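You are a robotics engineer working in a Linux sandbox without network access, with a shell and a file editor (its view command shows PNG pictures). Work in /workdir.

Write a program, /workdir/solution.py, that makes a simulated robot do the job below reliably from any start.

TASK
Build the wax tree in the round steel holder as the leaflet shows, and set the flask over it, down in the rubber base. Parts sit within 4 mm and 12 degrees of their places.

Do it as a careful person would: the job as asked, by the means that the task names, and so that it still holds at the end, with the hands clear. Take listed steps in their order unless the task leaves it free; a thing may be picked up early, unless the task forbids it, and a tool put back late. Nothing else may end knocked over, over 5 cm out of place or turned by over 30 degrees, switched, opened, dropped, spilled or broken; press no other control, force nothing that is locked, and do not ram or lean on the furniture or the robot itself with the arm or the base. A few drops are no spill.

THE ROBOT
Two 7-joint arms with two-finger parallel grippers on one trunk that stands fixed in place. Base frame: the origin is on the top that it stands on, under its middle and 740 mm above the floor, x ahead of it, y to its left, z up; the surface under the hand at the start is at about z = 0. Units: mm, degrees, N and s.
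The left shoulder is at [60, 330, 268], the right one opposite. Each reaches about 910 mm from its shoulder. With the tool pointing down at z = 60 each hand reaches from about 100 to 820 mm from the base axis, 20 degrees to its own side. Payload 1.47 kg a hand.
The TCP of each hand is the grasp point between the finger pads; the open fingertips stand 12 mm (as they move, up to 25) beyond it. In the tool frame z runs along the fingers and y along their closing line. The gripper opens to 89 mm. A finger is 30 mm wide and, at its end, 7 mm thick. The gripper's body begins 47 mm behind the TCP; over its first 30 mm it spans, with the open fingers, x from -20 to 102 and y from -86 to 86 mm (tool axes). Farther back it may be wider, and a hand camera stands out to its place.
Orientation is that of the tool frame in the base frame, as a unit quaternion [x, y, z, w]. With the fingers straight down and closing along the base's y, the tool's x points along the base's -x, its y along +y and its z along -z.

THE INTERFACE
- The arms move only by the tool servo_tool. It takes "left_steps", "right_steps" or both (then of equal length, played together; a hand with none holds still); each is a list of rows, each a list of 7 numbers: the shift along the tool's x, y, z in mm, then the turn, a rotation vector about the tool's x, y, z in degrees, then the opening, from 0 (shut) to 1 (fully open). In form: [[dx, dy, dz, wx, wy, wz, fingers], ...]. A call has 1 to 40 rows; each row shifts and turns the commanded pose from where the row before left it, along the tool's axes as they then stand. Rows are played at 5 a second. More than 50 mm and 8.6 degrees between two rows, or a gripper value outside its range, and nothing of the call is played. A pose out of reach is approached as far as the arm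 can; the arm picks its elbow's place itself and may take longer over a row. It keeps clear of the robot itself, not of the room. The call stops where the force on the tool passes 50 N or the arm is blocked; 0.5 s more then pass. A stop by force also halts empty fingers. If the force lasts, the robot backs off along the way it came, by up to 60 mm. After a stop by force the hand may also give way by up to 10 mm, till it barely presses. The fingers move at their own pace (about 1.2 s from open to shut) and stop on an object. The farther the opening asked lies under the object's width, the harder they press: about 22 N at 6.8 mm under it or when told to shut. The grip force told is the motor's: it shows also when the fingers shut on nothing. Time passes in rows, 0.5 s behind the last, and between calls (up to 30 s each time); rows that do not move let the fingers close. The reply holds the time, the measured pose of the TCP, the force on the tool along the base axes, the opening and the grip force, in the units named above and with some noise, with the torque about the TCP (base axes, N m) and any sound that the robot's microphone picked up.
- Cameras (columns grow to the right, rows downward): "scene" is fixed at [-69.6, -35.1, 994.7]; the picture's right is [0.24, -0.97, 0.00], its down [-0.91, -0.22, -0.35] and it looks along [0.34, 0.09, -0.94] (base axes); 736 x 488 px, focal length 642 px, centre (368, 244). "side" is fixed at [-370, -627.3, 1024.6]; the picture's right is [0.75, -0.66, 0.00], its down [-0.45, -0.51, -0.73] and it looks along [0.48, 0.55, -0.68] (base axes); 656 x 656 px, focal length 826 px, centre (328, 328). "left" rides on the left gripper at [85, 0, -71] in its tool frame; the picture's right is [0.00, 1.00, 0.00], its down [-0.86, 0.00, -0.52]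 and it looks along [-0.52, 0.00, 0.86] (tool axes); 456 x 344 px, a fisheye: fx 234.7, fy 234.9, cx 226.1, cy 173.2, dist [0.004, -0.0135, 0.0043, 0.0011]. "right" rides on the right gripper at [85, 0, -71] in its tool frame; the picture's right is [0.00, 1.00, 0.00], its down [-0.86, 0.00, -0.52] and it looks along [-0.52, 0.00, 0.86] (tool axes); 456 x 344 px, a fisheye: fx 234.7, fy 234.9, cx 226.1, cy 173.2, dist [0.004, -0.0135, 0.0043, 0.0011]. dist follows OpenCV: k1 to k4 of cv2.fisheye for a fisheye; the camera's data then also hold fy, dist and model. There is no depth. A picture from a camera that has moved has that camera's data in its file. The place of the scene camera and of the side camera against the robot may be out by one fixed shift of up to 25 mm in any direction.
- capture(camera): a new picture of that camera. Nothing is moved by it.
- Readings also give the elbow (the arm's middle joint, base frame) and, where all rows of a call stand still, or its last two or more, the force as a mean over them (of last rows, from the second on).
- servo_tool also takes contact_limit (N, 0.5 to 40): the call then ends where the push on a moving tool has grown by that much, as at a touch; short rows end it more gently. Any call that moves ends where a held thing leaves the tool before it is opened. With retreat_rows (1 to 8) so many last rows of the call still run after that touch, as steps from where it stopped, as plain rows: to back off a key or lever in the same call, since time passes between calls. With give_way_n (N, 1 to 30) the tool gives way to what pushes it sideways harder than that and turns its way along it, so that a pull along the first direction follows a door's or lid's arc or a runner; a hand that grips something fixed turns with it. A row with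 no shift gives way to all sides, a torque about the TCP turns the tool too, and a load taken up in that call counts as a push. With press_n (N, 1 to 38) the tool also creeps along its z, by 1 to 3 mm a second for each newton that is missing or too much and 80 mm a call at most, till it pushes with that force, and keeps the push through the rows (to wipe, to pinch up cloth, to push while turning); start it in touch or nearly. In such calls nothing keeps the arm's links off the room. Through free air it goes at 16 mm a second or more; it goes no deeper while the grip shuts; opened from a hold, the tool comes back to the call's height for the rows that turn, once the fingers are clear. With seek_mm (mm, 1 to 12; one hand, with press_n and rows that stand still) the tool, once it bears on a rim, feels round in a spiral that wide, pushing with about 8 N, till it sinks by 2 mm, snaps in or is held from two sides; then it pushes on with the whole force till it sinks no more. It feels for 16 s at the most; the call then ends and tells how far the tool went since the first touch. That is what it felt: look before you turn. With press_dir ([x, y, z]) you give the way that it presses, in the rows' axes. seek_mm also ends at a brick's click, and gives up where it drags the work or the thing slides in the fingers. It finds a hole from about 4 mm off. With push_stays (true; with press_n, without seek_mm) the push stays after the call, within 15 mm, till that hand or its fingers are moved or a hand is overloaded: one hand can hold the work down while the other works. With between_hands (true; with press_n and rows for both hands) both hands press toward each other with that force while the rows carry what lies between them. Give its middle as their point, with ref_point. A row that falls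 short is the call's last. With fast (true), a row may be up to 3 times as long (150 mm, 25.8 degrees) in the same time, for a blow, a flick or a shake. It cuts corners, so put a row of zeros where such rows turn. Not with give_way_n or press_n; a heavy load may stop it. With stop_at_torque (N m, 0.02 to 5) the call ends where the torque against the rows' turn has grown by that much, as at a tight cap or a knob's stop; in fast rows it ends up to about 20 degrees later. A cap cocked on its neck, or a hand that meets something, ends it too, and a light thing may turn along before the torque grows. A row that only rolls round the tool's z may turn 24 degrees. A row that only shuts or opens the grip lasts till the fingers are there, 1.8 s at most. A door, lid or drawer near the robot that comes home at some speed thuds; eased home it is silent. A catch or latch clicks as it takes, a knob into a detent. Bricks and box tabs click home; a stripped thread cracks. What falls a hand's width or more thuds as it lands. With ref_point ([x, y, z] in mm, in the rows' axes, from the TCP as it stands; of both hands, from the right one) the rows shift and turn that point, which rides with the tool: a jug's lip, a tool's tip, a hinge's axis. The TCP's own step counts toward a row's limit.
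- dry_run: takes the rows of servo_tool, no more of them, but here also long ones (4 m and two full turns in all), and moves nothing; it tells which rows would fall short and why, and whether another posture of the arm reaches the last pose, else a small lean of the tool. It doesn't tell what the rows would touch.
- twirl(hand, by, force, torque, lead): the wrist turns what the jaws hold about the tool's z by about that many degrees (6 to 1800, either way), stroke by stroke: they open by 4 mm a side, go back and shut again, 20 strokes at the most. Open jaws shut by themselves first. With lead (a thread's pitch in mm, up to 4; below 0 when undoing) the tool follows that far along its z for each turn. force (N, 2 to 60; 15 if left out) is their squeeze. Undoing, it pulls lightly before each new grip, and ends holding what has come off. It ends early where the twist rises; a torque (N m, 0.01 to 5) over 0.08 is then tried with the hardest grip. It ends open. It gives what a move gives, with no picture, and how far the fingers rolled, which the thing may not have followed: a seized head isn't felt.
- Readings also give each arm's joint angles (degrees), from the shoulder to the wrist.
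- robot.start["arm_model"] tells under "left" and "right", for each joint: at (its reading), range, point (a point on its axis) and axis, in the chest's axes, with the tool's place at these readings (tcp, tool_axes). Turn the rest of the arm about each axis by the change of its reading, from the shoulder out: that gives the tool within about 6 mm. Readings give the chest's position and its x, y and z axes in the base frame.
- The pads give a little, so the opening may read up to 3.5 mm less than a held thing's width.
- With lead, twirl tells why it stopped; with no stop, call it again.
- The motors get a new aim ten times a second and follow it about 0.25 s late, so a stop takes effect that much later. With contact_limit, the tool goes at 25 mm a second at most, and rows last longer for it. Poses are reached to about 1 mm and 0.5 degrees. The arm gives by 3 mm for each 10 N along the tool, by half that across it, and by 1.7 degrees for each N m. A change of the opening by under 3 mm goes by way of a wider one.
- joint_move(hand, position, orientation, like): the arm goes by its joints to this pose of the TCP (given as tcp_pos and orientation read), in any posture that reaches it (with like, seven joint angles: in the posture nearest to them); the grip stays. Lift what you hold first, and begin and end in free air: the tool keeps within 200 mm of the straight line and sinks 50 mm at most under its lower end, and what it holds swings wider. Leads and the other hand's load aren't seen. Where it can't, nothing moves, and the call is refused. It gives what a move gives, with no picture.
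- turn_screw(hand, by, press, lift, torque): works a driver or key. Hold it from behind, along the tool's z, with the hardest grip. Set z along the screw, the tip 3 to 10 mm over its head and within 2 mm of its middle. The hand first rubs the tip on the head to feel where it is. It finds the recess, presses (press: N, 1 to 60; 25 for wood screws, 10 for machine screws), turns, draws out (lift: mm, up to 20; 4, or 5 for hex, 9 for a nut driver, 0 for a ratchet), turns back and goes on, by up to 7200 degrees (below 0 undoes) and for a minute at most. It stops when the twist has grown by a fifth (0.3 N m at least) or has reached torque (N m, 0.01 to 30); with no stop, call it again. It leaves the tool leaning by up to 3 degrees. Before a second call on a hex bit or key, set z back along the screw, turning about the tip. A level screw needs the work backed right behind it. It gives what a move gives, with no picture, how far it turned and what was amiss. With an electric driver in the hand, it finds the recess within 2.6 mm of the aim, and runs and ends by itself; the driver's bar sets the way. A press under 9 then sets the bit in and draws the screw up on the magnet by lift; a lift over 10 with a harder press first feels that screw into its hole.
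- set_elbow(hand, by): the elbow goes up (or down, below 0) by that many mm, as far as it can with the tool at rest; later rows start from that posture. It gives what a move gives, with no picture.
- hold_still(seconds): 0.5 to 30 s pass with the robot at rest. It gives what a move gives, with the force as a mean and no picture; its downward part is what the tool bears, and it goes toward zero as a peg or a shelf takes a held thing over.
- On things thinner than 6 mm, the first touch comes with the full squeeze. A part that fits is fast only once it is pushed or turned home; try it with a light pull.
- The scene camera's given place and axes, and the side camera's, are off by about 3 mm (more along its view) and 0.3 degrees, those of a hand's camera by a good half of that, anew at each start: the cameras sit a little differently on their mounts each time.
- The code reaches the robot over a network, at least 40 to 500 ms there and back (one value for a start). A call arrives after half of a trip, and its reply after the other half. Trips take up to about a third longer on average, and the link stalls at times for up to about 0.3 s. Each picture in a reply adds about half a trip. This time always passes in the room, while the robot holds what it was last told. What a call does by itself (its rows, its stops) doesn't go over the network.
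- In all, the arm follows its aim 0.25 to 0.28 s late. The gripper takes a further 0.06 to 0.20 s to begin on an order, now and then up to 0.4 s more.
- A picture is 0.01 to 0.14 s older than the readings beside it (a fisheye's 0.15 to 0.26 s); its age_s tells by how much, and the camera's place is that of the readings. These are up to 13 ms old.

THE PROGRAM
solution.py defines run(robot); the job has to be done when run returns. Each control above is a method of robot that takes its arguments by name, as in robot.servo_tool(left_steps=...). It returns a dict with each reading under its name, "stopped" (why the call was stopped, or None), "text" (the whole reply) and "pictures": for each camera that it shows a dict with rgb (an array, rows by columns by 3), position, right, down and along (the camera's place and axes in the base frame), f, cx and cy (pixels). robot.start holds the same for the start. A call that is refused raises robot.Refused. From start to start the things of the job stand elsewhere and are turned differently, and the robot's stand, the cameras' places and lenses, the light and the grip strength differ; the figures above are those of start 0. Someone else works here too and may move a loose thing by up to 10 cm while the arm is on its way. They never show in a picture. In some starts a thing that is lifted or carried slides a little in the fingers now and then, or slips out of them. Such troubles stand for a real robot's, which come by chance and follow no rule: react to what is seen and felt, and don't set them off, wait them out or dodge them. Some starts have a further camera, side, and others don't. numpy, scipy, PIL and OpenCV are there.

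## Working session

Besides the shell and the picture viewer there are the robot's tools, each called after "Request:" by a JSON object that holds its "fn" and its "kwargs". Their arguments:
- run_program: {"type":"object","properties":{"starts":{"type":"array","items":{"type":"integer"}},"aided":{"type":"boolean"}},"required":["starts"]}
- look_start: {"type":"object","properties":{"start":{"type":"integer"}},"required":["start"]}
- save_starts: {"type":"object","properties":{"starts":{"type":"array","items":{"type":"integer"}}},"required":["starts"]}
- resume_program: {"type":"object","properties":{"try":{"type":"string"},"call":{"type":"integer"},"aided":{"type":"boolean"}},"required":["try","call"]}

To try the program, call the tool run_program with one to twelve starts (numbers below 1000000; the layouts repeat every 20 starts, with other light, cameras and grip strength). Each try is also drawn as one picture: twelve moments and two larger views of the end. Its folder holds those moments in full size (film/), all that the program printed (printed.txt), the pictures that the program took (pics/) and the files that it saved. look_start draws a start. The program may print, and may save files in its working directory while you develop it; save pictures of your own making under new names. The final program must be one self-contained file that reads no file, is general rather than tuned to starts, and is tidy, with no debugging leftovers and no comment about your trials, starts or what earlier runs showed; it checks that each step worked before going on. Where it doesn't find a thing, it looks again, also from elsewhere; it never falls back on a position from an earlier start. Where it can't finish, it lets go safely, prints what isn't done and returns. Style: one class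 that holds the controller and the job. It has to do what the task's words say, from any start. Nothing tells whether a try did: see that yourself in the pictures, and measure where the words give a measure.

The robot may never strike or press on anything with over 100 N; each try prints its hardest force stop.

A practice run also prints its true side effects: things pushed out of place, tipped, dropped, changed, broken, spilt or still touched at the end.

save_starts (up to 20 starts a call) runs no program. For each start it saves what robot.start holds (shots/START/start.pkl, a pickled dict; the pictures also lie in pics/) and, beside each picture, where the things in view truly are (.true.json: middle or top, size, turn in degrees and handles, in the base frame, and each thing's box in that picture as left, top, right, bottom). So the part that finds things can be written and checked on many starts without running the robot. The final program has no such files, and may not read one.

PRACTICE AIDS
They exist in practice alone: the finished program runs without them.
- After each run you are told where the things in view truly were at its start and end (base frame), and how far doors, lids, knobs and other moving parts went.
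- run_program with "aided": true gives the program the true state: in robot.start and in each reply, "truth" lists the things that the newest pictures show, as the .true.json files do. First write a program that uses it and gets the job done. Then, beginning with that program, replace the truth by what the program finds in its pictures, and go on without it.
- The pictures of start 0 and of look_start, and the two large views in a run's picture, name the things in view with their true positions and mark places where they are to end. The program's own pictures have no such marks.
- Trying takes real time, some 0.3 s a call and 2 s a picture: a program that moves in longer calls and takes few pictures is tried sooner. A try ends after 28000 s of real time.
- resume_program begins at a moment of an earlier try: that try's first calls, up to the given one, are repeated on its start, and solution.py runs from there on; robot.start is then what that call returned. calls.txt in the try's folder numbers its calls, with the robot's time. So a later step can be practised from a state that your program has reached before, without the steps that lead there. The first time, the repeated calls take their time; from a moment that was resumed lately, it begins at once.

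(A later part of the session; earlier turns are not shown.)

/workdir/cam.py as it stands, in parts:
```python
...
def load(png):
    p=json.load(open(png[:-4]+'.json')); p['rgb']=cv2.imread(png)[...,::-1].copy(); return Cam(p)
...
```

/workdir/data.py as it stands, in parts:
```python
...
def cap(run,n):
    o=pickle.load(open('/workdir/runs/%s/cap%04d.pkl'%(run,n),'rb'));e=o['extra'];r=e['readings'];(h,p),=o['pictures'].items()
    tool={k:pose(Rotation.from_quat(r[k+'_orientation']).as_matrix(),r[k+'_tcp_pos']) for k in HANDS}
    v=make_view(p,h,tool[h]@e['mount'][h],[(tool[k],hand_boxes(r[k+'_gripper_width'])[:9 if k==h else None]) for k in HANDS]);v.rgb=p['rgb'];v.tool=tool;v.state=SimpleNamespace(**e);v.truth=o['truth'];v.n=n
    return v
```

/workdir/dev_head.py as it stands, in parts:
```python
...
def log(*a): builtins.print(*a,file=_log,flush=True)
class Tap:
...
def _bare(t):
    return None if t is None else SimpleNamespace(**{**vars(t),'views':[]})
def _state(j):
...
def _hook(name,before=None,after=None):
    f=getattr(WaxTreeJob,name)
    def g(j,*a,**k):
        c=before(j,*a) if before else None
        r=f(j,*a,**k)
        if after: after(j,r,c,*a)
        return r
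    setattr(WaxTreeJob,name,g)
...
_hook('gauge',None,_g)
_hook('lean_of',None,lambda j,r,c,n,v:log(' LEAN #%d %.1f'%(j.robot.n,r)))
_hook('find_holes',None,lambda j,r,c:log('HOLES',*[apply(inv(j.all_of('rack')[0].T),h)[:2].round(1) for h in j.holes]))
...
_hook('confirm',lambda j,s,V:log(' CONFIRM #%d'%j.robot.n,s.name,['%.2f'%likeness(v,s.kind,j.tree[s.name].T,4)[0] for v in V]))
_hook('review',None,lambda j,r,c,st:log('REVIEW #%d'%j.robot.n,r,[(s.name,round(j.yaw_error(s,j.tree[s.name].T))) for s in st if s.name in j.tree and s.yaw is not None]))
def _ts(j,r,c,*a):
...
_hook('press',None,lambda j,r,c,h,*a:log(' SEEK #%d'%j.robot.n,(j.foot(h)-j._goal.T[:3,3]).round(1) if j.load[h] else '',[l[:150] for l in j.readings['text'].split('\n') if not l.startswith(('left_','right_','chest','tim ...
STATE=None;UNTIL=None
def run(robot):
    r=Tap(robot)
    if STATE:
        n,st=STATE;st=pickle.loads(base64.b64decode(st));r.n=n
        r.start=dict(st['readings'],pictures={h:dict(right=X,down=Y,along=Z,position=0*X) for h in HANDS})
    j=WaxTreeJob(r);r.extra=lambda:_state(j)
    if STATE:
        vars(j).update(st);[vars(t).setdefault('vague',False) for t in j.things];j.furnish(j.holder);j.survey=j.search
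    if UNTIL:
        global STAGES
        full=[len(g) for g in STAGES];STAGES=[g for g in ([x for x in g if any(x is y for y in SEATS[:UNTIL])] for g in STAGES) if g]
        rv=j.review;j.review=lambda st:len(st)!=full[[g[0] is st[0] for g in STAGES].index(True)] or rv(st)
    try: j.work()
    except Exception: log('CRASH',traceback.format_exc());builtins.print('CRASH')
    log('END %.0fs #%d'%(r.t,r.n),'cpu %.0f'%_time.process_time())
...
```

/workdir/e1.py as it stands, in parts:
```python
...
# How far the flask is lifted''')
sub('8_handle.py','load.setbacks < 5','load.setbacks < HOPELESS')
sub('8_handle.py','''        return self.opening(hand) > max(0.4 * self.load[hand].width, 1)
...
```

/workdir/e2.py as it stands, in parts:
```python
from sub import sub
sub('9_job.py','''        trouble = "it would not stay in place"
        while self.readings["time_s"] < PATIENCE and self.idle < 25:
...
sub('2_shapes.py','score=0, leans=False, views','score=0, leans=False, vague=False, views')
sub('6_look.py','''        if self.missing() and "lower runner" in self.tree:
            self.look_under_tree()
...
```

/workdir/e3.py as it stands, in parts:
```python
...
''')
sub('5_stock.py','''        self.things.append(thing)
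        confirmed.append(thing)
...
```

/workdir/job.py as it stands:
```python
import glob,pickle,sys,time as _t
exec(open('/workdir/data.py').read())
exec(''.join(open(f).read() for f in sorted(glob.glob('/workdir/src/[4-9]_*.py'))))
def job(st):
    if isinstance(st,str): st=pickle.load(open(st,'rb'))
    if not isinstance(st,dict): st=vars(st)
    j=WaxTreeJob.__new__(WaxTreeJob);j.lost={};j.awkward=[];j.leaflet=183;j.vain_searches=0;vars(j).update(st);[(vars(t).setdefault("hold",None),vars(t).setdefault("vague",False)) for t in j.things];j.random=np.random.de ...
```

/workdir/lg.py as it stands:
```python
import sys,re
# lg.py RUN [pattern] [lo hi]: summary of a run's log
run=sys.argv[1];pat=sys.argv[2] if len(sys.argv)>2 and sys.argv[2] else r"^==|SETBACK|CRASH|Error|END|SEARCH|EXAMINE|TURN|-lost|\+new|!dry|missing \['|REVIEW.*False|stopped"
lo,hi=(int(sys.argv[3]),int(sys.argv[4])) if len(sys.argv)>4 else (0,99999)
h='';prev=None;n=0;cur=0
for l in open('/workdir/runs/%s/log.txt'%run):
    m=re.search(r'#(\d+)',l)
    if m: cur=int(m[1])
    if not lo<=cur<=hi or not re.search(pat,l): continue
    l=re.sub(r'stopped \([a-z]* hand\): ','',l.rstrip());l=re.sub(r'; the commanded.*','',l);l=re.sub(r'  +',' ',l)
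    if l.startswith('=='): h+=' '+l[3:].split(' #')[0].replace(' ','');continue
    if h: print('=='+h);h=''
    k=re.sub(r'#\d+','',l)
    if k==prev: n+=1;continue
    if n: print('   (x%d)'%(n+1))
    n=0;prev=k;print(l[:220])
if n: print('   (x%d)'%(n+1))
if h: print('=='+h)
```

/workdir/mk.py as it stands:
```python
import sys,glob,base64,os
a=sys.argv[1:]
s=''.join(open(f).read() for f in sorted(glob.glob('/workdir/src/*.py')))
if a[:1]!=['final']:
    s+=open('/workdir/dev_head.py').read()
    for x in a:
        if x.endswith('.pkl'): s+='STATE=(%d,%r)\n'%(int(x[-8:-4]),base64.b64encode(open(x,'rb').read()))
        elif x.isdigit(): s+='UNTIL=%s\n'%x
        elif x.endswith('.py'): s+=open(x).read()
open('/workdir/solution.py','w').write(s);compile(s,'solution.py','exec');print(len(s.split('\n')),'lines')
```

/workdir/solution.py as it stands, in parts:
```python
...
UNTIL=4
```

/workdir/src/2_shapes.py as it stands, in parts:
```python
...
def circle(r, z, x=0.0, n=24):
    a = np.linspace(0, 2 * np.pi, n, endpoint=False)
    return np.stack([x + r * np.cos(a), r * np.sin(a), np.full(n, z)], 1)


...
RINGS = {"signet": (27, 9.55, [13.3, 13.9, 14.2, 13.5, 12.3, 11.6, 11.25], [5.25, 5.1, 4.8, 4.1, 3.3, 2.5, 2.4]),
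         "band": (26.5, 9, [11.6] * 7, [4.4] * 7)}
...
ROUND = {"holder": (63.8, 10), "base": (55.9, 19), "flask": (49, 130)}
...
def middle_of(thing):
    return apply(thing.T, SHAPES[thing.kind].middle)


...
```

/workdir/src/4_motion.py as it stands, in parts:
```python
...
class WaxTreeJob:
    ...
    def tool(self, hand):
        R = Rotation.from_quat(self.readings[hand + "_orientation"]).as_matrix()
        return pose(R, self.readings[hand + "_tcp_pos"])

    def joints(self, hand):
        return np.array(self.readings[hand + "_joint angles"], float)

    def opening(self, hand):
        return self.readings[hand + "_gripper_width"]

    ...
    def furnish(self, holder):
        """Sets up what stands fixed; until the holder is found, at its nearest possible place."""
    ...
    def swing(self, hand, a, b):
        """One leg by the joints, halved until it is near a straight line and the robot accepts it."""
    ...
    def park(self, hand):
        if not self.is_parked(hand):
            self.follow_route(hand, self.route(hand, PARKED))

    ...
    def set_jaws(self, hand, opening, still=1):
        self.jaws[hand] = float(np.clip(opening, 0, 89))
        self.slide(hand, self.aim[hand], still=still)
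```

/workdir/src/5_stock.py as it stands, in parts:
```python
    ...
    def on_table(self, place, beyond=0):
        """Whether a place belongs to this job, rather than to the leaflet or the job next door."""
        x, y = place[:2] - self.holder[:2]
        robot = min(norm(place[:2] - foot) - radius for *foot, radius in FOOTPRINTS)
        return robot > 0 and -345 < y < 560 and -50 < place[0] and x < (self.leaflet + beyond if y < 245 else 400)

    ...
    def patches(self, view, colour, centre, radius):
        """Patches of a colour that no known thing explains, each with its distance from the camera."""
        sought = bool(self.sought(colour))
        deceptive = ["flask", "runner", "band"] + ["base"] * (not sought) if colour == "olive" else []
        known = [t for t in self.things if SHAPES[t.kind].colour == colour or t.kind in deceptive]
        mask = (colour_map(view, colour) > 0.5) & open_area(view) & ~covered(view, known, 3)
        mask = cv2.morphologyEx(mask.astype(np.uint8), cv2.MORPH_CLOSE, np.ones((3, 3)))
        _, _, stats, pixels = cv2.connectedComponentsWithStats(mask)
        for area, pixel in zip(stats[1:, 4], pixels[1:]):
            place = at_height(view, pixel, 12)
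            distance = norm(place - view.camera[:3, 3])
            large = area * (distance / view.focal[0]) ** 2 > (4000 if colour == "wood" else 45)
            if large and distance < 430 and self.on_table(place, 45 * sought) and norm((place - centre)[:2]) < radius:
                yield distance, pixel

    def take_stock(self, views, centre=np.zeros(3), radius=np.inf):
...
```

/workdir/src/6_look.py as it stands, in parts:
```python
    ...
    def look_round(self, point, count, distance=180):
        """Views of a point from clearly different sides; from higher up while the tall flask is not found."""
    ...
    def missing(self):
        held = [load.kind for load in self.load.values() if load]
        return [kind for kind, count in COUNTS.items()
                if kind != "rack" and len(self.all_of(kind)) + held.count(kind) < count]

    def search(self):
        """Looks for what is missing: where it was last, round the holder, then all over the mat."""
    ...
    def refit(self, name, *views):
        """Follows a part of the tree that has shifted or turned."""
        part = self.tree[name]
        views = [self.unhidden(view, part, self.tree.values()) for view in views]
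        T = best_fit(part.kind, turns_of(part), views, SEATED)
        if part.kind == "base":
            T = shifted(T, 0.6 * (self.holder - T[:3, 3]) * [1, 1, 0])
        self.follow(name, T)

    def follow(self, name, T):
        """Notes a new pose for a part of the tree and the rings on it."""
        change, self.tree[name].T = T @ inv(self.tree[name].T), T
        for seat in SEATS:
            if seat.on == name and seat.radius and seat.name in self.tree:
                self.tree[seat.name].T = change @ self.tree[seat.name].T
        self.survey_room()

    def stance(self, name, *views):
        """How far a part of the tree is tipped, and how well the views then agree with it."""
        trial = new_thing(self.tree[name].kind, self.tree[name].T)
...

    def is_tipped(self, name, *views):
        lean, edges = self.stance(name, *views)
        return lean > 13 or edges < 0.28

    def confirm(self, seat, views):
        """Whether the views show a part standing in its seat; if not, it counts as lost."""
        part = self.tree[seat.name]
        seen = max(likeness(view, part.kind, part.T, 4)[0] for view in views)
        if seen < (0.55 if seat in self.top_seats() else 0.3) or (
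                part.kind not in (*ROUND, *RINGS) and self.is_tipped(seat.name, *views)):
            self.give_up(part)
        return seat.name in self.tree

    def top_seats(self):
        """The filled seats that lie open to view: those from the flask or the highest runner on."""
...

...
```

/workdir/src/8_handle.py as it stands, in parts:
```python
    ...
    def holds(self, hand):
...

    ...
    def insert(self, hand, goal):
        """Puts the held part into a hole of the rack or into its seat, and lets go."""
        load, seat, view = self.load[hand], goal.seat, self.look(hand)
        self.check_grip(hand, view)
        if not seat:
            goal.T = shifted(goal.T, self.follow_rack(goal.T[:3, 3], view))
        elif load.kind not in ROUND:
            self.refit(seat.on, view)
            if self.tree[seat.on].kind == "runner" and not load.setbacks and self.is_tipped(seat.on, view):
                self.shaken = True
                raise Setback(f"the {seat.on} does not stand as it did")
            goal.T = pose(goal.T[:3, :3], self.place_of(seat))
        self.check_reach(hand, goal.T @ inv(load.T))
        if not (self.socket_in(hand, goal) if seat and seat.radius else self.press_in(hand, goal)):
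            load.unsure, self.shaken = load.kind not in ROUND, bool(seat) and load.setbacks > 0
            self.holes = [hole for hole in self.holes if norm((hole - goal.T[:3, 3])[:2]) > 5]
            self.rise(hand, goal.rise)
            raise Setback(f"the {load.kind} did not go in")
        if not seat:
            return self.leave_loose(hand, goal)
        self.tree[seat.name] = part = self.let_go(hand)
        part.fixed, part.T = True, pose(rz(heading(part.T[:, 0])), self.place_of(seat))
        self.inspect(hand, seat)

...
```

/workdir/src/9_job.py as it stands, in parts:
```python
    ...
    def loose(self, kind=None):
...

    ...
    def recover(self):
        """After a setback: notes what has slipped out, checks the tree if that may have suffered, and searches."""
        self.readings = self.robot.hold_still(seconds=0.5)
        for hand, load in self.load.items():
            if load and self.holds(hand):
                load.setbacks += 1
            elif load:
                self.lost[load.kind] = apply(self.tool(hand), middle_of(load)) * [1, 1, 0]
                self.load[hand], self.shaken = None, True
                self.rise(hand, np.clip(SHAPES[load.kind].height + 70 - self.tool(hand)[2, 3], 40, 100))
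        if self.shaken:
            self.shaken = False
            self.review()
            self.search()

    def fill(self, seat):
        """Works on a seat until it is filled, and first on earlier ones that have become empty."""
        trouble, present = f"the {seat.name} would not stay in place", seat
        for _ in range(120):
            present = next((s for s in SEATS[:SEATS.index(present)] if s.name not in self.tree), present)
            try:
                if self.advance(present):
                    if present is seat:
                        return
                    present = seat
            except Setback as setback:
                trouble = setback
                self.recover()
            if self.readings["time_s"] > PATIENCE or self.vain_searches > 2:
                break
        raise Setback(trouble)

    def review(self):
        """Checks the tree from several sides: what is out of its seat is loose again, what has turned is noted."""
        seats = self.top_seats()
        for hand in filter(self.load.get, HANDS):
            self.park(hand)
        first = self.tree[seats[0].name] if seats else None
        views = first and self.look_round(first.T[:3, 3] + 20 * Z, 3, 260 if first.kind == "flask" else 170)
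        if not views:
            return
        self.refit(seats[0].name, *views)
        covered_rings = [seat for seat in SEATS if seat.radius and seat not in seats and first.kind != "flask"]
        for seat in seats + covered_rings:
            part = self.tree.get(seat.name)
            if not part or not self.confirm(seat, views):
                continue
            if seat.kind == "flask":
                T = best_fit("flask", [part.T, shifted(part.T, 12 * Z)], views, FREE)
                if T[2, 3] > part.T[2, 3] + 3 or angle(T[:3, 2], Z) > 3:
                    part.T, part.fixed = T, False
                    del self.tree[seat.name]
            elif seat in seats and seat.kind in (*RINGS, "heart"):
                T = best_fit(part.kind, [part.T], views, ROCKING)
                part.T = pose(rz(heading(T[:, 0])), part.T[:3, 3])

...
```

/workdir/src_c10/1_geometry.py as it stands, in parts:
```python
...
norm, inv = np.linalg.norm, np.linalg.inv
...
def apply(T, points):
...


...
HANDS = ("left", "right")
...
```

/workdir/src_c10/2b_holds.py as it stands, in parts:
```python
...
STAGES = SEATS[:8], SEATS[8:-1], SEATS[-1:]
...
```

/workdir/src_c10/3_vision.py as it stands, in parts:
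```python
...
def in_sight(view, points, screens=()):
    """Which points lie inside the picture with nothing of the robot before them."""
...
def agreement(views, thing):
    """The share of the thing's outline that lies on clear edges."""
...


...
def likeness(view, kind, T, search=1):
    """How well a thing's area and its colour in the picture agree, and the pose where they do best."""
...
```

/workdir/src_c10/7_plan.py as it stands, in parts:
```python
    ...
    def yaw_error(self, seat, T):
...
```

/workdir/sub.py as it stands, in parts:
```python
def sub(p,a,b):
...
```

```bash
cd /workdir && cat > e5.py <<'E'
from sub import sub
sub('6_look.py','''        """Follows a part of the tree that has shifted or turned."""''','''        """Follows a part of the tree that has shifted or turned; tells how well the views agree with it."""''')
sub('6_look.py','''        self.follow(name, T)

''','''        self.follow(name, T)
        return agreement(views, part)

''')
sub('8_handle.py','''            self.refit(seat.on, view)
            if self.tree[seat.on].kind == "runner" and not load.setbacks and self.is_tipped(seat.on, view):
''','''            if self.refit(seat.on, view) < 0.36 and self.tree[seat.on].kind == "runner" and not load.setbacks:
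''')
sub('6_look.py','''    def is_tipped(self, name, *views):
        lean, edges = self.stance(name, *views)
        return lean > 13 or edges < 0.28

''','')
sub('6_look.py','''        seen = max(likeness(view, part.kind, part.T, 4)[0] for view in views)
        if seen < (0.55 if seat in self.top_seats() else 0.3) or (
                part.kind not in (*ROUND, *RINGS) and self.is_tipped(seat.name, *views)):
''','''        lean, edges = (0, 1) if part.kind in (*ROUND, *RINGS) else self.stance(seat.name, *views)
        seen = max(likeness(view, part.kind, part.T, 4)[0] for view in views)
        if lean > 13 or edges < 0.26 or seen < (0.55 if seat in self.top_seats() else 0.3):
''')
sub('9_job.py','''            self.shaken = False
            self.review()
''','''            self.shaken = False
            if "flask" in self.missing():
                self.search()
            self.review()
''')
sub('9_job.py','''                trouble = setback
                self.recover()
''','''                trouble = setback
                with contextlib.suppress(Setback):
                    self.recover()
''')
sub('9_job.py','''        seats = self.top_seats()
        for hand in filter(self.load.get, HANDS):
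            self.park(hand)
        first = self.tree[seats[0].name] if seats else None
        views = first and self.look_round(first.T[:3, 3] + 20 * Z, 3, 260 if first.kind == "flask" else 170)
        if not views:
''','''        seats = self.top_seats()
        if not seats or any(norm(flask.T[:3, 3] - self.holder) < 50 for flask in self.loose("flask")):
            return
        for hand in filter(self.load.get, HANDS):
            self.park(hand)
        first = self.tree[seats[0].name]
        views = self.look_round(first.T[:3, 3] + 20 * Z, 3, 260 if first.kind == "flask" else 170)
        if not views:
''')
s=open('dev_head.py').read()
s=s.replace("_hook('lean_of',None,lambda j,r,c,n,v:log(' LEAN #%d %.1f'%(j.robot.n,r)))","_hook('stance',None,lambda j,r,c,n,*v:log(' LEAN #%d %s %.1f edges %.2f'%(j.robot.n,n,*r)))")
s=s.replace("_hook('review',None,lambda j,r,c,st:log('REVIEW #%d'%j.robot.n,r,[(s.name,round(j.yaw_error(s,j.tree[s.name].T))) for s in st if s.name in j.tree and s.yaw is not None]))","_hook('review',lambda j:set(j.tree),lambda j,r,c:log('REVIEW #%d'%j.robot.n,c==set(j.tree),c-set(j.tree) or '',[(s.name,round(j.yaw_error(s,j.tree[s.name].T))) for s in j.top_seats() if s.yaw is not None]))")
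s=s.replace("        rv=j.review;j.review=lambda st:len(st)!=full[[g[0] is st[0] for g in STAGES].index(True)] or rv(st)\n","")
s=s.replace("[vars(t).setdefault('vague',False) for t in j.things];j.furnish(j.holder);j.survey=j.search","[vars(t).setdefault(k,False) for t in j.things for k in('vague','examined')];j.furnish(j.holder);j.shaken=SHAKEN;j.survey=j.recover")
s=s.replace("STATE=None;UNTIL=None","STATE=None;UNTIL=None;SHAKEN=True")
s=s.replace("SimpleNamespace(**{**vars(t),'views':[]})","SimpleNamespace(**{**vars(t),'views':[],'examined':False})")
open('dev_head.py','w').write(s)
s=open('job.py').read()
s=s.replace('vars(t).setdefault("vague",False))','vars(t).setdefault("vague",False),vars(t).setdefault("examined",False))').replace('j.vain_searches=0;','j.vain_searches=0;j.shaken=False;')
open('job.py','w').write(s)
E
python e5.py && cat > t77.py <<'E'
exec(open('/workdir/job.py').read())
import re
from collections import defaultdict
R=defaultdict(list)
for f in sorted(glob.glob('/workdir/runs/02[37]_*/log.txt')):
    run=f.split('/')[-2];prev=''
    for l in open(f):
        m=re.match(r' CONFIRM #(\d+) (.*?) \[\'[\d.]+\'\]',l)
        if m and m[2].split()[-1] in('trunk','runner','heart'):
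            v=cap(run,int(m[1]));j=job(v.state);n=m[2]
            j.refit(n,v);r=(*j.stance(n,v),likeness(v,j.tree[n].kind,j.tree[n].T,4)[0]);R[n].append(r)
            if r[0]>7 or r[1]<.4 or r[2]<.7: print(run,m[1],n,np.round(r,2))
for k,v in R.items(): print(k,len(v),np.percentile(v,[0,50,100],axis=0).T.round(2).tolist())
E
python t77.py
```

```text
023_start16 260 short trunk [5.62 0.06 0.43]
023_start16 317 short trunk [3.16 0.39 0.93]
023_start16 917 long trunk [3.22 0.36 0.83]
023_start16 1325 heart [7.24 0.72 0.93]
023_start17 163 short trunk [14.1   0.74  0.92]
023_start18 171 short trunk [19.78  0.75  0.93]
023_start18 194 lower runner [6.71 0.16 0.62]
023_start5 1067 heart [7.59 0.83 0.94]
027_start13 872 heart [9.22 0.67 0.94]
027_start17 849 heart [9.02 0.69 0.93]
short trunk 19 [[1.61, 3.35, 19.78], [0.06, 0.66, 0.9], [0.43, 0.95, 0.96]]
lower runner 18 [[0.05, 0.42, 6.71], [0.16, 0.65, 0.77], [0.62, 0.91, 0.95]]
long trunk 10 [[0.82, 3.19, 4.25], [0.36, 0.52, 0.7], [0.73, 0.82, 0.86]]
upper runner 10 [[0.03, 0.71, 3.18], [0.49, 0.59, 0.72], [0.89, 0.92, 0.96]]
heart 10 [[4.16, 5.96, 9.22], [0.53, 0.73, 0.83], [0.92, 0.94, 0.94]]
```

```bash
cd /workdir && python mk.py && python -m pyflakes solution.py 2>/dev/null | head
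```

```text
2243 lines
```

Request:
{"fn": "run_program", "kwargs": {"starts": [112,118,119,101,105,116], "aided": true}}

```text
start 112: the program ran to its end; ended at 1508 s after 983 calls; force stops 0; side effects: none; picture: runs/029_start112/film.png
truly, at the start (base frame, mm): rubber sprue base middle [438.0, -201.0, 10.0], turned -84.0 degrees; short wax trunk middle [472.0, 149.0, 14.0], turned 174.0 degrees; wax runner middle [264.0, -112.0, 9.0], turned 174.0 degrees; green signet pattern middle [432.0, 319.0, 4.0], turned 81.0 degrees; green signet pattern middle [371.0, 89.0, 11.0], turned 138.0 degrees; green signet pattern middle [465.0, 193.0, 4.0], turned 73.0 degrees; green signet pattern middle [120.0, 16.0, 4.0], turned 174.0 degrees; green signet pattern middle [416.0, -110.0, 4.0], turned -130.0 degrees; long wax trunk middle [446.0, 7.0, 23.0], turned 140.0 degrees; wax runner middle [135.0, -187.0, 9.0], turned -57.0 degrees; blue band pattern middle [302.0, 254.0, 25.0], turned -37.0 degrees; blue band pattern middle [278.0, 222.0, 25.0], turned -37.0 degrees; blue band pattern middle [254.0, 190.0, 25.0], turned -37.0 degrees; blue band pattern middle [230.0, 158.0, 25.0], turned -37.0 degrees; blue band pattern middle [206.0, 126.0, 25.0], turned -37.0 degrees; purple heart pattern middle [363.0, 321.0, 18.0], turned -107.0 degrees
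truly, at the end (base frame, mm): rubber sprue base middle [337.0, 29.0, 14.0], turned -87.0 degrees; short wax trunk middle [337.0, 29.0, 26.0], turned 170.0 degrees; wax runner middle [337.0, 27.0, 41.0], turned -21.0 degrees; green signet pattern middle [328.0, 1.0, 55.0], turned 70.0 degrees; green signet pattern middle [363.0, 46.0, 55.0], turned -149.0 degrees; green signet pattern middle [331.0, 59.0, 55.0], turned -74.0 degrees; green signet pattern middle [362.0, 11.0, 55.0], turned 140.0 degrees; green signet pattern middle [309.0, 33.0, 55.0], turned -4.0 degrees; long wax trunk middle [338.0, 29.0, 65.0], turned 127.0 degrees; wax runner middle [337.0, 32.0, 89.0], turned -164.0 degrees; blue band pattern middle [328.0, 3.0, 102.0], turned 69.0 degrees; blue band pattern middle [330.0, 57.0, 102.0], turned 105.0 degrees; blue band pattern middle [360.0, 11.0, 102.0], turned 141.0 degrees; blue band pattern middle [310.0, 30.0, 102.0], turned 178.0 degrees; blue band pattern middle [362.0, 47.0, 102.0], turned -145.0 degrees; purple heart pattern middle [338.0, 29.0, 108.0], turned -92.0 degrees

start 118: the program ran to its end; ended at 1621 s after 1076 calls; force stops 0; side effects: none; picture: runs/029_start118/film.png
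truly, at the start (base frame, mm): rubber sprue base middle [438.0, -216.0, 10.0], turned -167.0 degrees; short wax trunk middle [559.0, 229.0, 14.0], turned -166.0 degrees; wax runner middle [307.0, -275.0, 9.0], turned -3.0 degrees; green signet pattern middle [398.0, 3.0, 4.0], turned 99.0 degrees; green signet pattern middle [107.0, 87.0, 13.0], turned -97.0 degrees; green signet pattern middle [462.0, -49.0, 4.0], turned 107.0 degrees; green signet pattern middle [294.0, -46.0, 11.0], turned 30.0 degrees; green signet pattern middle [300.0, 77.0, 4.0], turned -151.0 degrees; long wax trunk middle [250.0, -99.0, 23.0], turned -141.0 degrees; wax runner middle [217.0, -166.0, 9.0], turned 62.0 degrees; blue band pattern middle [193.0, 163.0, 25.0], turned -12.0 degrees; blue band pattern middle [184.0, 124.0, 25.0], turned -12.0 degrees; blue band pattern middle [176.0, 85.0, 25.0], turned -12.0 degrees; blue band pattern middle [167.0, 46.0, 25.0], turned -12.0 degrees; blue band pattern middle [159.0, 7.0, 25.0], turned -12.0 degrees; purple heart pattern middle [282.0, 326.0, 18.0], turned -95.0 degrees
truly, at the end (base frame, mm): rubber sprue base middle [336.0, -71.0, 14.0], turned -165.0 degrees; wax runner middle [339.0, -69.0, 89.0], turned 127.0 degrees; green signet pattern middle [309.0, -70.0, 55.0], turned 0.0 degrees; green signet pattern middle [329.0, -42.0, 55.0], turned 108.0 degrees; green signet pattern middle [330.0, -99.0, 55.0], turned 72.0 degrees; green signet pattern middle [361.0, -52.0, 55.0], turned 41.0 degrees; green signet pattern middle [362.0, -88.0, 55.0], turned 147.0 degrees; long wax trunk middle [336.0, -70.0, 65.0], turned -147.0 degrees; wax runner middle [336.0, -68.0, 41.0], turned -161.0 degrees; blue band pattern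 middle [328.0, -98.0, 102.0], turned 72.0 degrees; blue band pattern middle [328.0, -44.0, 102.0], turned 109.0 degrees; blue band pattern middle [358.0, -88.0, 102.0], turned 145.0 degrees; blue band pattern middle [307.0, -71.0, 102.0], turned 1.0 degrees; blue band pattern middle [360.0, -53.0, 102.0], turned -144.0 degrees; purple heart pattern middle [337.0, -71.0, 108.0], turned -89.0 degrees; perforated steel flask middle [336.0, -71.0, 74.0], turned 94.0 degrees

start 119: the program ran to its end; ended at 1680 s after 1048 calls; force stops 0; side effects: none; picture: runs/029_start119/film.png
truly, at the start (base frame, mm): rubber sprue base middle [261.0, -179.0, 10.0], turned -81.0 degrees; short wax trunk middle [92.0, -101.0, 14.0], turned -112.0 degrees; wax runner middle [377.0, 126.0, 9.0], turned -178.0 degrees; green signet pattern middle [80.0, 72.0, 4.0], turned -146.0 degrees; green signet pattern middle [108.0, 243.0, 4.0], turned -177.0 degrees; green signet pattern middle [309.0, 38.0, 9.0], turned -81.0 degrees; green signet pattern middle [323.0, -75.0, 4.0], turned -81.0 degrees; green signet pattern middle [231.0, 366.0, 4.0], turned -143.0 degrees; long wax trunk middle [250.0, 68.0, 27.0], turned -166.0 degrees; wax runner middle [170.0, -53.0, 9.0], turned 65.0 degrees; blue band pattern middle [225.0, 328.0, 25.0], turned -2.0 degrees; blue band pattern middle [223.0, 288.0, 25.0], turned -2.0 degrees; blue band pattern middle [222.0, 248.0, 25.0], turned -2.0 degrees; blue band pattern middle [220.0, 208.0, 25.0], turned -2.0 degrees; blue band pattern middle [219.0, 168.0, 25.0], turned -2.0 degrees; purple heart pattern middle [381.0, 65.0, 18.0], turned -88.0 degrees
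truly, at the end (base frame, mm): rubber sprue base middle [237.0, 30.0, 14.0], turned -84.0 degrees; short wax trunk middle [237.0, 30.0, 26.0], turned -113.0 degrees; wax runner middle [239.0, 31.0, 89.0], turned 126.0 degrees; green signet pattern middle [229.0, 56.0, 55.0], turned -72.0 degrees; green signet pattern middle [229.0, 1.0, 55.0], turned -106.0 degrees; green signet pattern middle [261.0, 45.0, 55.0], turned -142.0 degrees; green signet pattern middle [208.0, 28.0, 55.0], turned 178.0 degrees; green signet pattern middle [259.0, 11.0, 55.0], turned 146.0 degrees; long wax trunk middle [237.0, 30.0, 65.0], turned -150.0 degrees; wax runner middle [236.0, 32.0, 41.0], turned -163.0 degrees; blue band pattern middle [228.0, 2.0, 102.0], turned 72.0 degrees; blue band pattern middle [228.0, 57.0, 102.0], turned -72.0 degrees; blue band pattern middle [259.0, 13.0, 102.0], turned 144.0 degrees; blue band pattern middle [206.0, 30.0, 102.0], turned 0.0 degrees; blue band pattern middle [260.0, 47.0, 102.0], turned 37.0 degrees; purple heart pattern middle [237.0, 29.0, 108.0], turned -90.0 degrees

start 101: the program ran to its end; ended at 1400 s after 917 calls; force stops 0; side effects: none; picture: runs/029_start101/film.png
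truly, at the start (base frame, mm): rubber sprue base middle [326.0, -284.0, 10.0], turned -69.0 degrees; short wax trunk middle [239.0, 10.0, 14.0], turned -5.0 degrees; wax runner middle [144.0, -160.0, 9.0], turned -134.0 degrees; green signet pattern middle [368.0, 243.0, 4.0], turned 104.0 degrees; green signet pattern middle [473.0, 197.0, 4.0], turned -148.0 degrees; green signet pattern middle [157.0, 126.0, 4.0], turned 162.0 degrees; green signet pattern middle [447.0, 74.0, 4.0], turned 40.0 degrees; green signet pattern middle [398.0, -142.0, 4.0], turned -26.0 degrees; long wax trunk middle [356.0, -78.0, 27.0], turned -89.0 degrees; wax runner middle [156.0, -23.0, 9.0], turned -105.0 degrees; blue band pattern middle [290.0, 218.0, 25.0], turned -8.0 degrees; blue band pattern middle [284.0, 179.0, 25.0], turned -8.0 degrees; blue band pattern middle [278.0, 139.0, 25.0], turned -8.0 degrees; blue band pattern middle [272.0, 100.0, 25.0], turned -8.0 degrees; blue band pattern middle [266.0, 60.0, 25.0], turned -8.0 degrees; purple heart pattern middle [461.0, -136.0, 18.0], turned 121.0 degrees
truly, at the end (base frame, mm): rubber sprue base middle [336.0, -71.0, 14.0], turned -68.0 degrees; short wax trunk middle [336.0, -71.0, 26.0], turned -8.0 degrees; wax runner middle [336.0, -74.0, 89.0], turned -16.0 degrees; green signet pattern middle [361.0, -87.0, 55.0], turned 145.0 degrees; green signet pattern middle [329.0, -99.0, 55.0], turned -107.0 degrees; green signet pattern middle [329.0, -45.0, 55.0], turned 110.0 degrees; green signet pattern middle [309.0, -71.0, 55.0], turned 178.0 degrees; green signet pattern middle [362.0, -55.0, 55.0], turned -136.0 degrees; long wax trunk middle [336.0, -71.0, 65.0], turned -101.0 degrees; wax runner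 middle [339.0, -73.0, 41.0], turned 54.0 degrees; blue band pattern middle [328.0, -99.0, 102.0], turned 72.0 degrees; blue band pattern middle [327.0, -44.0, 102.0], turned -71.0 degrees; blue band pattern middle [361.0, -88.0, 102.0], turned 145.0 degrees; blue band pattern middle [309.0, -74.0, 102.0], turned -178.0 degrees; blue band pattern middle [359.0, -52.0, 102.0], turned -142.0 degrees; purple heart pattern middle [337.0, -71.0, 108.0], turned 90.0 degrees

start 105: the program ran to its end; ended at 1606 s after 1067 calls; force stops 0; side effects: none; picture: runs/029_start105/film.png
truly, at the start (base frame, mm): rubber sprue base middle [313.0, -269.0, 10.0], turned 144.0 degrees; short wax trunk middle [6.0, 199.0, 14.0], turned 180.0 degrees; wax runner middle [87.0, -91.0, 9.0], turned -90.0 degrees; green signet pattern middle [328.0, 239.0, 4.0], turned -34.0 degrees; green signet pattern middle [73.0, 14.0, 4.0], turned 174.0 degrees; green signet pattern middle [394.0, -100.0, 4.0], turned -108.0 degrees; green signet pattern middle [236.0, -41.0, 8.0], turned -31.0 degrees; green signet pattern middle [304.0, -59.0, 11.0], turned 89.0 degrees; long wax trunk middle [87.0, -184.0, 23.0], turned -125.0 degrees; wax runner middle [171.0, -192.0, 9.0], turned 41.0 degrees; blue band pattern middle [218.0, 227.0, 25.0], turned -2.0 degrees; blue band pattern middle [217.0, 187.0, 25.0], turned -2.0 degrees; blue band pattern middle [216.0, 147.0, 25.0], turned -2.0 degrees; blue band pattern middle [215.0, 107.0, 25.0], turned -2.0 degrees; blue band pattern middle [214.0, 67.0, 25.0], turned -2.0 degrees; purple heart pattern middle [356.0, -150.0, 18.0], turned 131.0 degrees
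truly, at the end (base frame, mm): rubber sprue base middle [238.0, -70.0, 14.0], turned 151.0 degrees; short wax trunk middle [238.0, -70.0, 26.0], turned 178.0 degrees; wax runner middle [240.0, -69.0, 89.0], turned 126.0 degrees; green signet pattern middle [209.0, -72.0, 55.0], turned -178.0 degrees; green signet pattern middle [232.0, -98.0, 55.0], turned 72.0 degrees; green signet pattern middle [263.0, -89.0, 55.0], turned -34.0 degrees; green signet pattern middle [230.0, -43.0, 55.0], turned 112.0 degrees; green signet pattern middle [261.0, -51.0, 55.0], turned 39.0 degrees; long wax trunk middle [238.0, -71.0, 65.0], turned -123.0 degrees; wax runner middle [237.0, -68.0, 41.0], turned -160.0 degrees; blue band pattern middle [229.0, -99.0, 102.0], turned 72.0 degrees; blue band pattern middle [229.0, -43.0, 102.0], turned 107.0 degrees; blue band pattern middle [263.0, -88.0, 102.0], turned 145.0 degrees; blue band pattern middle [210.0, -72.0, 102.0], turned -180.0 degrees; blue band pattern middle [261.0, -54.0, 102.0], turned -144.0 degrees; purple heart pattern middle [238.0, -71.0, 108.0], turned 90.0 degrees

start 116: the program ran to its end; ended at 1706 s after 1058 calls; force stops 0; side effects: none; picture: runs/029_start116/film.png
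truly, at the start (base frame, mm): rubber sprue base middle [382.0, -247.0, 10.0], turned -75.0 degrees; short wax trunk middle [179.0, -31.0, 14.0], turned -105.0 degrees; wax runner middle [242.0, -243.0, 9.0], turned 142.0 degrees; green signet pattern middle [293.0, 15.0, 6.0], turned -162.0 degrees; green signet pattern middle [296.0, 359.0, 4.0], turned -130.0 degrees; green signet pattern middle [174.0, 276.0, 4.0], turned 158.0 degrees; green signet pattern middle [154.0, 195.0, 4.0], turned -134.0 degrees; green signet pattern middle [478.0, 242.0, 4.0], turned 45.0 degrees; long wax trunk middle [259.0, 292.0, 23.0], turned 118.0 degrees; wax runner middle [103.0, -158.0, 9.0], turned 85.0 degrees; blue band pattern middle [252.0, 215.0, 25.0], turned 0.0 degrees; blue band pattern middle [252.0, 175.0, 25.0], turned 0.0 degrees; blue band pattern middle [252.0, 135.0, 25.0], turned 0.0 degrees; blue band pattern middle [252.0, 95.0, 25.0], turned 0.0 degrees; blue band pattern middle [252.0, 55.0, 25.0], turned 0.0 degrees; purple heart pattern middle [408.0, 85.0, 18.0], turned 71.0 degrees
truly, at the end (base frame, mm): rubber sprue base middle [287.0, -70.0, 14.0], turned -52.0 degrees; short wax trunk middle [287.0, -70.0, 26.0], turned -100.0 degrees; wax runner middle [285.0, -70.0, 41.0], turned -93.0 degrees; green signet pattern middle [310.0, -55.0, 55.0], turned 31.0 degrees; green signet pattern middle [257.0, -67.0, 55.0], turned 177.0 degrees; green signet pattern middle [281.0, -43.0, 55.0], turned 107.0 degrees; green signet pattern middle [309.0, -90.0, 55.0], turned 141.0 degrees; green signet pattern middle [278.0, -99.0, 55.0], turned -110.0 degrees; long wax trunk middle [288.0, -70.0, 65.0], turned 119.0 degrees; wax runner middle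 [287.0, -73.0, 89.0], turned -19.0 degrees; blue band pattern middle [278.0, -100.0, 102.0], turned -111.0 degrees; blue band pattern middle [280.0, -43.0, 102.0], turned 105.0 degrees; blue band pattern middle [310.0, -87.0, 102.0], turned 142.0 degrees; blue band pattern middle [258.0, -69.0, 102.0], turned 180.0 degrees; blue band pattern middle [312.0, -54.0, 102.0], turned 35.0 degrees; purple heart pattern middle [288.0, -71.0, 108.0], turned -94.0 degrees
```

```bash
cd /workdir; for s in 112 118 119 101 105 116; do echo "--- $s $(cat runs/029_start$s/printed.txt)"; python lg.py 029_start$s "SETBACK|CRASH|Error|END|SEARCH|EXAMINE|TURN|-lost|\+new|!dry|missing \['|REVIEW.*False|blocked|UNSEAT|DRAG" | cut -c1-150; done; python t51.py 029_start112 029_start118 029_start119 029_start101 029_start105 029_start116
```

```text
--- 112 
EXAMINE #79 signet[376.1 92.9 7.8] y138 t106 s0.92L
 +new #89 signet[375.4 93.9 6.3] y140 t111 s0.92L
SETBACK #121 rubber base the base was not gripped
EXAMINE #122 base[ 438.3 -200.7 10. ] y-2 t0 s0.00
 +new #132 base[ 503.4 -219. 10. ] y-1 t0 s0.98
 TURN #203 lower runner -13.3
SETBACK #372 signet 3 there is no room to grip the signet
SETBACK #459 signet 4 the signet was not gripped
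EXAMINE #460 signet[439.5 318.3 4.2] y81 t85 s0.00
 +new #470 signet[438.9 318.3 4.2] y80 t85 s0.95
END 1508s #979 cpu 272
--- 118 
EXAMINE #90 signet[297.2 -52.3 10.8] y30 t93 s0.95L
 +new #99 signet[297.1 -52.3 10.2] y30 t93 s0.95L
EXAMINE #196 signet[94.7 90. 4.2] y72 t85 s0.70
 +new #209 signet[100.5 88. 9.7] y-97 t113 s0.86L
SETBACK #247 signet 1 the signet has slid in the fingers
SETBACK #405 signet 3 the signet was not gripped
EXAMINE #406 signet[296.2 83.7 4.2] y-151 t85 s0.00
 +new #416 signet[240.8 89.2 4.2] y-153 t85 s0.96
SETBACK #592 signet 4 the signet has slid in the fingers
   (x2)
SETBACK #704 signet 5 there is no room to grip the signet
SETBACK #729 signet 5 the signet has slid in the fingers
END 1620s #1074 cpu 238
--- 119 
EXAMINE #81 signet[302.1 37.1 11.2] y-81 t68 s0.97L
 +new #90 signet[302.3 37.3 10.5] y-79 t68 s0.94L
SETBACK #177 rubber base the base was not gripped
EXAMINE #178 base[ 261. -179.3 10. ] y-1 t0 s0.00
 +new #191 base[ 191.7 -170.8 10. ] y2 t0 s0.97
EXAMINE #266 signet[228.5 365.2 7.4] y-132 t101 s0.88L
 +new #282 signet[226.3 371.7 4.2] y-142 t85 s0.86
SETBACK #602 signet 5 the signet was not gripped
EXAMINE #603 signet[107.9 249.7 4.2] y-177 t85 s0.00
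 +new #610 signet[108.5 249.7 4.2] y-175 t85 s0.94
END 1680s #1038 cpu 279
--- 101 
 -lost #350 signet[469. 202. 4.2] y-147 t85 s0.94
 +new #350 signet[403.1 154.1 5.2] y112 t86 s0.82L
EXAMINE #383 signet[403.1 154.1 5.2] y112 t86 s0.82L
SEARCH #508 ['signet']
 +new #518 signet[469.3 202.1 4.2] y-145 t85 s0.92
SETBACK #847 heart the heart has slid in the fingers
END 1400s #917 cpu 161
--- 105 
EXAMINE #84 signet[310.5 -58. 9.3] y92 t103 s0.94L
 +new #93 signet[311.1 -58.4 7.3] y90 t108 s0.89L
SETBACK #98 rubber base the signet has moved
EXAMINE #99 signet[232.8 -46.6 8.2] y-31 t85 s0.78
 +new #110 signet[232.6 -46.8 8.2] y-31 t85 s0.94
SETBACK #135 rubber base the right arm was stopped on its way
SEARCH #137 ['signet']
 +new #156 signet[ 403.2 -180.9 4.2] y-116 t85 s0.95
SETBACK #341 signet 1 the signet has slid in the fingers
SETBACK #580 signet 4 the signet has slid in the fingers
SETBACK #610 signet 5 there is no room to grip the signet
EXAMINE #611 signet[73.8 21.4 4.2] y173 t85 s0.92
 +new #619 signet[74.5 20.8 4.2] y175 t85 s0.92
SETBACK #619 signet 5 there is no way to grip the signet
DRAG #620 right signet[74.5 20.8 4.2] y175 t85 s0.92 [37.6 13.7 0. ] tilt 50
SEARCH #637 ['signet']
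 +new #646 signet[110.5 36.2 4.2] y-136 t85 s0.96
END 1606s #1066 cpu 295
--- 116 
EXAMINE #83 signet[290.5 24.8 8.1] y-159 t104 s0.83L
 +new #92 signet[290.5 20.7 2.8] y-160 t108 s0.87L
SETBACK #108 rubber base the signet was not gripped
EXAMINE #109 signet[290.6 21.2 3.2] y-162 t107 s0.00L
 +new #119 signet[290.7 21.2 5.5] y-160 t88 s0.90L
SETBACK #126 rubber base there is no room to grip the signet
END 1706s #1054 cpu 389
029_start101 foot [-2.7 -1.4  8.1] top [ -1.   -0.3 138.1] tilt 0.9 agree 0.63 | letgo -0.9 -1.  -0.1
029_start105 foot [ 1.  -1.9  7.9] top [  0.9  -0.6 137.9] tilt 0.6 agree 0.67 | letgo -0.2 -1.2  0.1
029_start112 foot [-0.2 -2.7  8. ] top [ -0.2  -1.1 138. ] tilt 0.7 agree 0.67 | letgo  0.2 -1.6 -0.6
029_start116 foot [-1.4 -0.1  8.1] top [ -0.1   0.8 138.1] tilt 0.7 agree 0.65 | letgo  0.8  0.8 -0.4
029_start118 foot [-1.4 -1.   8.1] top [ -2.2  -0.9 138.1] tilt 0.4 agree 0.64 | letgo -0.2 -1.9  5.3
029_start119 foot [ 1.2 -0.8  7.8] top [  1.2   0.5 137.8] tilt 0.5 agree 0.69 | letgo  0.  -2.2  0.4
```

```bash
cd /workdir && python lg.py 029_start105 "." 110 160 | cut -c1-260 | grep -v capture; python lg.py 029_start101 "PICK|lost|new|EXAM|->|capture" 330 400
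```

```text
 +new #110 signet[232.6 -46.8 8.2] y-31 t85 s0.94
 -> ['holder[237. -70. 7.] y0 t0 s0.98', 'signet[232.6 -46.8 8.2] y-31 t85 s0.94']
PICK #110 right signet[232.6 -46.8 8.2] y-31 t85 s0.94 tilt 40 cost 156 hold 30 rack
 #111 176s servo r [239.7 -45.3 131.6] F [-0.5 0.6 -0.2] w 50.2 L
 #112 179s joint r [ 344.1 -142.3 148.9] F [-0.5 0.3 1. ] w 50.2 [ 76 -37 -39 161 -55 44 55]
 #113 181s joint r [229.7 -51.2 88.4] F [ 0.6 0.3 -0.4] w 50.2 [ 108 -64 -86 175 -125 40 70]
 #117 184s servo r [230.4 -51.4 88.3] F [-0.2 0.2 -1.6] w 28.7 L
 #118 186s servo r [229.6 -51. 53.7] F [ 0. -0.3 0.3] w 28.7 L4
 #119 186s servo r [229.6 -51.1 53.7] F [ 0.5 -0.7 -0.4] w 28.7 L
 #120 187s servo r [230.3 -50. 53.7] F [-0.3 0.3 0.5] w 28.7 L
 #121 188s servo r [230.8 -51.8 54.4] F [-0.2 0.2 -0.8] w 28.7 L
 #122 190s servo r [230.4 -51.4 33.4] F [0.8 0.8 0.2] w 28.7 L3
 #123 191s servo r [230.4 -51.4 33.4] F [-0.6 0.6 -0.4] w 22.9 L
 #124 193s servo r [231.3 -51.7 86.6] F [0.4 0.7 0.2] w 22.9 L
 got w 22.9 (23.2) signet[232.9 -46.7 8.2] y-31 t85 s0.77
 #125 195s joint r [ 445. -154.8 183.3] F [0.9 0.1 0.2] w 22.9 [ 89 -47 -63 155 -90 44 66]
 #126 196s joint r [ 507.5 -190. 325.3] F [-0.5 -0.3 0.9] w 22.9 [ 68 -32 -38 135 -53 49 61]
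 #127 199s joint r [455. 63.7 456.3] F [-0.2 0.5 1. ] w 22.9 [38 -4 2 95 15 62 55]
 #131 204s joint r [454.9 64.1 455.8] F [-0.1 0.1 -0.3] w 22.9 [ 36 -4 4 95 15 62 145]
 GAUGE #134 4 signet agree 0.75 dfoot [-0.3 0.4 0.1] drot [ 0.3 -0.4 0.9]
 #135 210s joint r [264.2 -24.1 156.2] F [-0.2 1. -0.9] w 0.2 [ 49 -9 2 139 13 57 52] the held thing left the tool
SETBACK #135 rubber base the right arm was stopped on its way
 #137 212s servo r [266.4 -23.6 198.8] F [ 0. 0. -0.3] w 0.2 L
REVIEW #137 True []
SEARCH #137 ['signet']
 #138 215s joint r [269.4 -19.6 145. ] F [ 0.3 -0.3 0. ] w 0.2 [ 49 -7 3 138 10 56 45]
 #139 217s servo r [269.3 -19.6 145.2] F [ 0. 0.1 -0.4] w 88.4 L
 #142 220s joint r [248.4 -0.5 145.5] F [-1.2 0.6 0.8] w 88.4 [ 55 -4 8 134 -5 59 -25]
 #145 226s joint r [249.7 -40.7 145. ] F [ 0.9 -0.5 0.2] w 88.4 [ 52 -23 2 156 11 39 135]
 #148 236s joint r [234.3 -90. 165. ] F [-0.7 -0.5 -0.4] w 88.4 [ 49 -38 2 163 9 47 143]
 #151 240s joint r [257.2 -72.2 165.1] F [ 0.2 0.7 -0.6] w 88.4 [ 48 -19 -1 146 10 59 50]
 #154 243s joint r [239.1 -49.5 165.9] F [ 0.1 -0.7 0.1] w 88.4 [ 60 -15 0 142 -4 62 -20]
 +new #156 signet[ 403.2 -180.9 4.2] y-116 t85 s0.95
PICK #156 right signet[311. -58.5 7.3] y89 t108 s0.93L tilt 18 cost 40 hold 40 aside
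 #157 256s servo r [239.3 -49.7 165.8] F [-0.1 0.6 0.1] w 49.6 L
 #158 259s joint r [316.5 -66.4 87.2] F [-0.4 -0.3 0.1] w 49.6 [ 52 -11 -7 160 -35 18 -101]
 #335 capture left
   (x3)
 REFIT #346 lower runner [-0.5 -0.4] yaw 180.0 -> 178.9 agree 0.79
PICK #346 left signet[374. 244.3 4.2] y103 t85 s0.96 tilt 40 cost 20 hold 30 rack
 #350 capture left
 -lost #350 signet[469. 202. 4.2] y-147 t85 s0.94
 +new #350 signet[403.1 154.1 5.2] y112 t86 s0.82L
 #360 capture left
 #361 capture right
 #364 capture left
 #365 capture right
 #369 capture left
   (x2)
EXAMINE #383 signet[403.1 154.1 5.2] y112 t86 s0.82L
 #388 capture left
   (x3)
 -> []
PICK #394 right signet[234.3 104.5 33.3] y149 t0 s0.88 tilt 0 cost 27 hold 0 seat
 #400 capture right
```

```bash
cd /workdir && cat t31.py; python t31.py 029_start101 350
```

```text
exec(open('/workdir/data.py').read())
run=sys.argv[1];ims=[]
for n in map(int,sys.argv[2:]):
    v=cap(run,n);im=np.clip((v.rgb[...,::-1]/255.)**.7*255,0,255).astype(np.uint8);ims.append(label(np.ascontiguousarray(im),str(n)))
sheet(ims,min(3,len(ims)))
```

View /workdir/v/l.png

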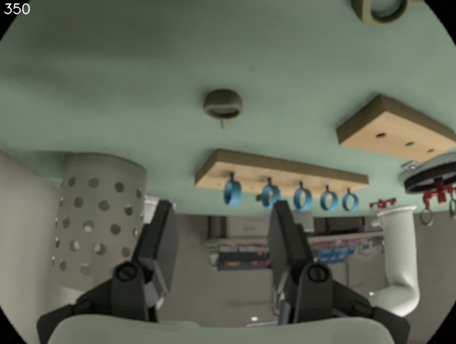

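```bash
cd /workdir && python - <<'E'
from sub import sub
sub('5_stock.py','''            if large and distance < 430 and self.on_table(place, 45 * sought) and norm((place - centre)[:2]) < radius:
                yield distance, pixel
''','''            near = distance < 430 and norm((place - centre)[:2]) < radius and self.on_table(place, 45 * sought)
            if large and near and in_sight(view, place + circle(7, 0, n=6)).all():
                yield distance, pixel
''')
E
cat > ex34.py <<'E'

DROP={'signet':0.09,'band':0.09,'heart':0.15,'short trunk':0.15,'long trunk':0.15,'runner':0.0,'base':0.0,'flask':0.0}
_fr=WaxTreeJob.follow_route
def _follow(j,hand,way):
    if not hasattr(j,'_rng'): j._rng=np.random.default_rng(int(abs(j.holder[0])*1000));j._drops=0
    l=j.load[hand]
    if l and way and j.holds(hand) and j._drops<4 and j._rng.random()<DROP[l.kind]:
        k=j._rng.integers(len(way));_fr(j,hand,way[:k]);a=j.joints(hand);f=min(1,j._rng.uniform(0.1,1.3))
        j.swing(hand,a,a+f*(way[k]-a));w=j.jaws[hand];j._drops+=1
        log('DROP #%d'%j.robot.n,l.kind,apply(j.tool(hand),middle_of(l)),'holder',j.holder[:2])
        j.set_jaws(hand,j.opening(hand)+14,still=3);j.set_jaws(hand,w);way=way[k:]
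    return _fr(j,hand,way)
WaxTreeJob.follow_route=_follow
PATIENCE=4000
E
python mk.py ex34.py
```

```text
2258 lines
```

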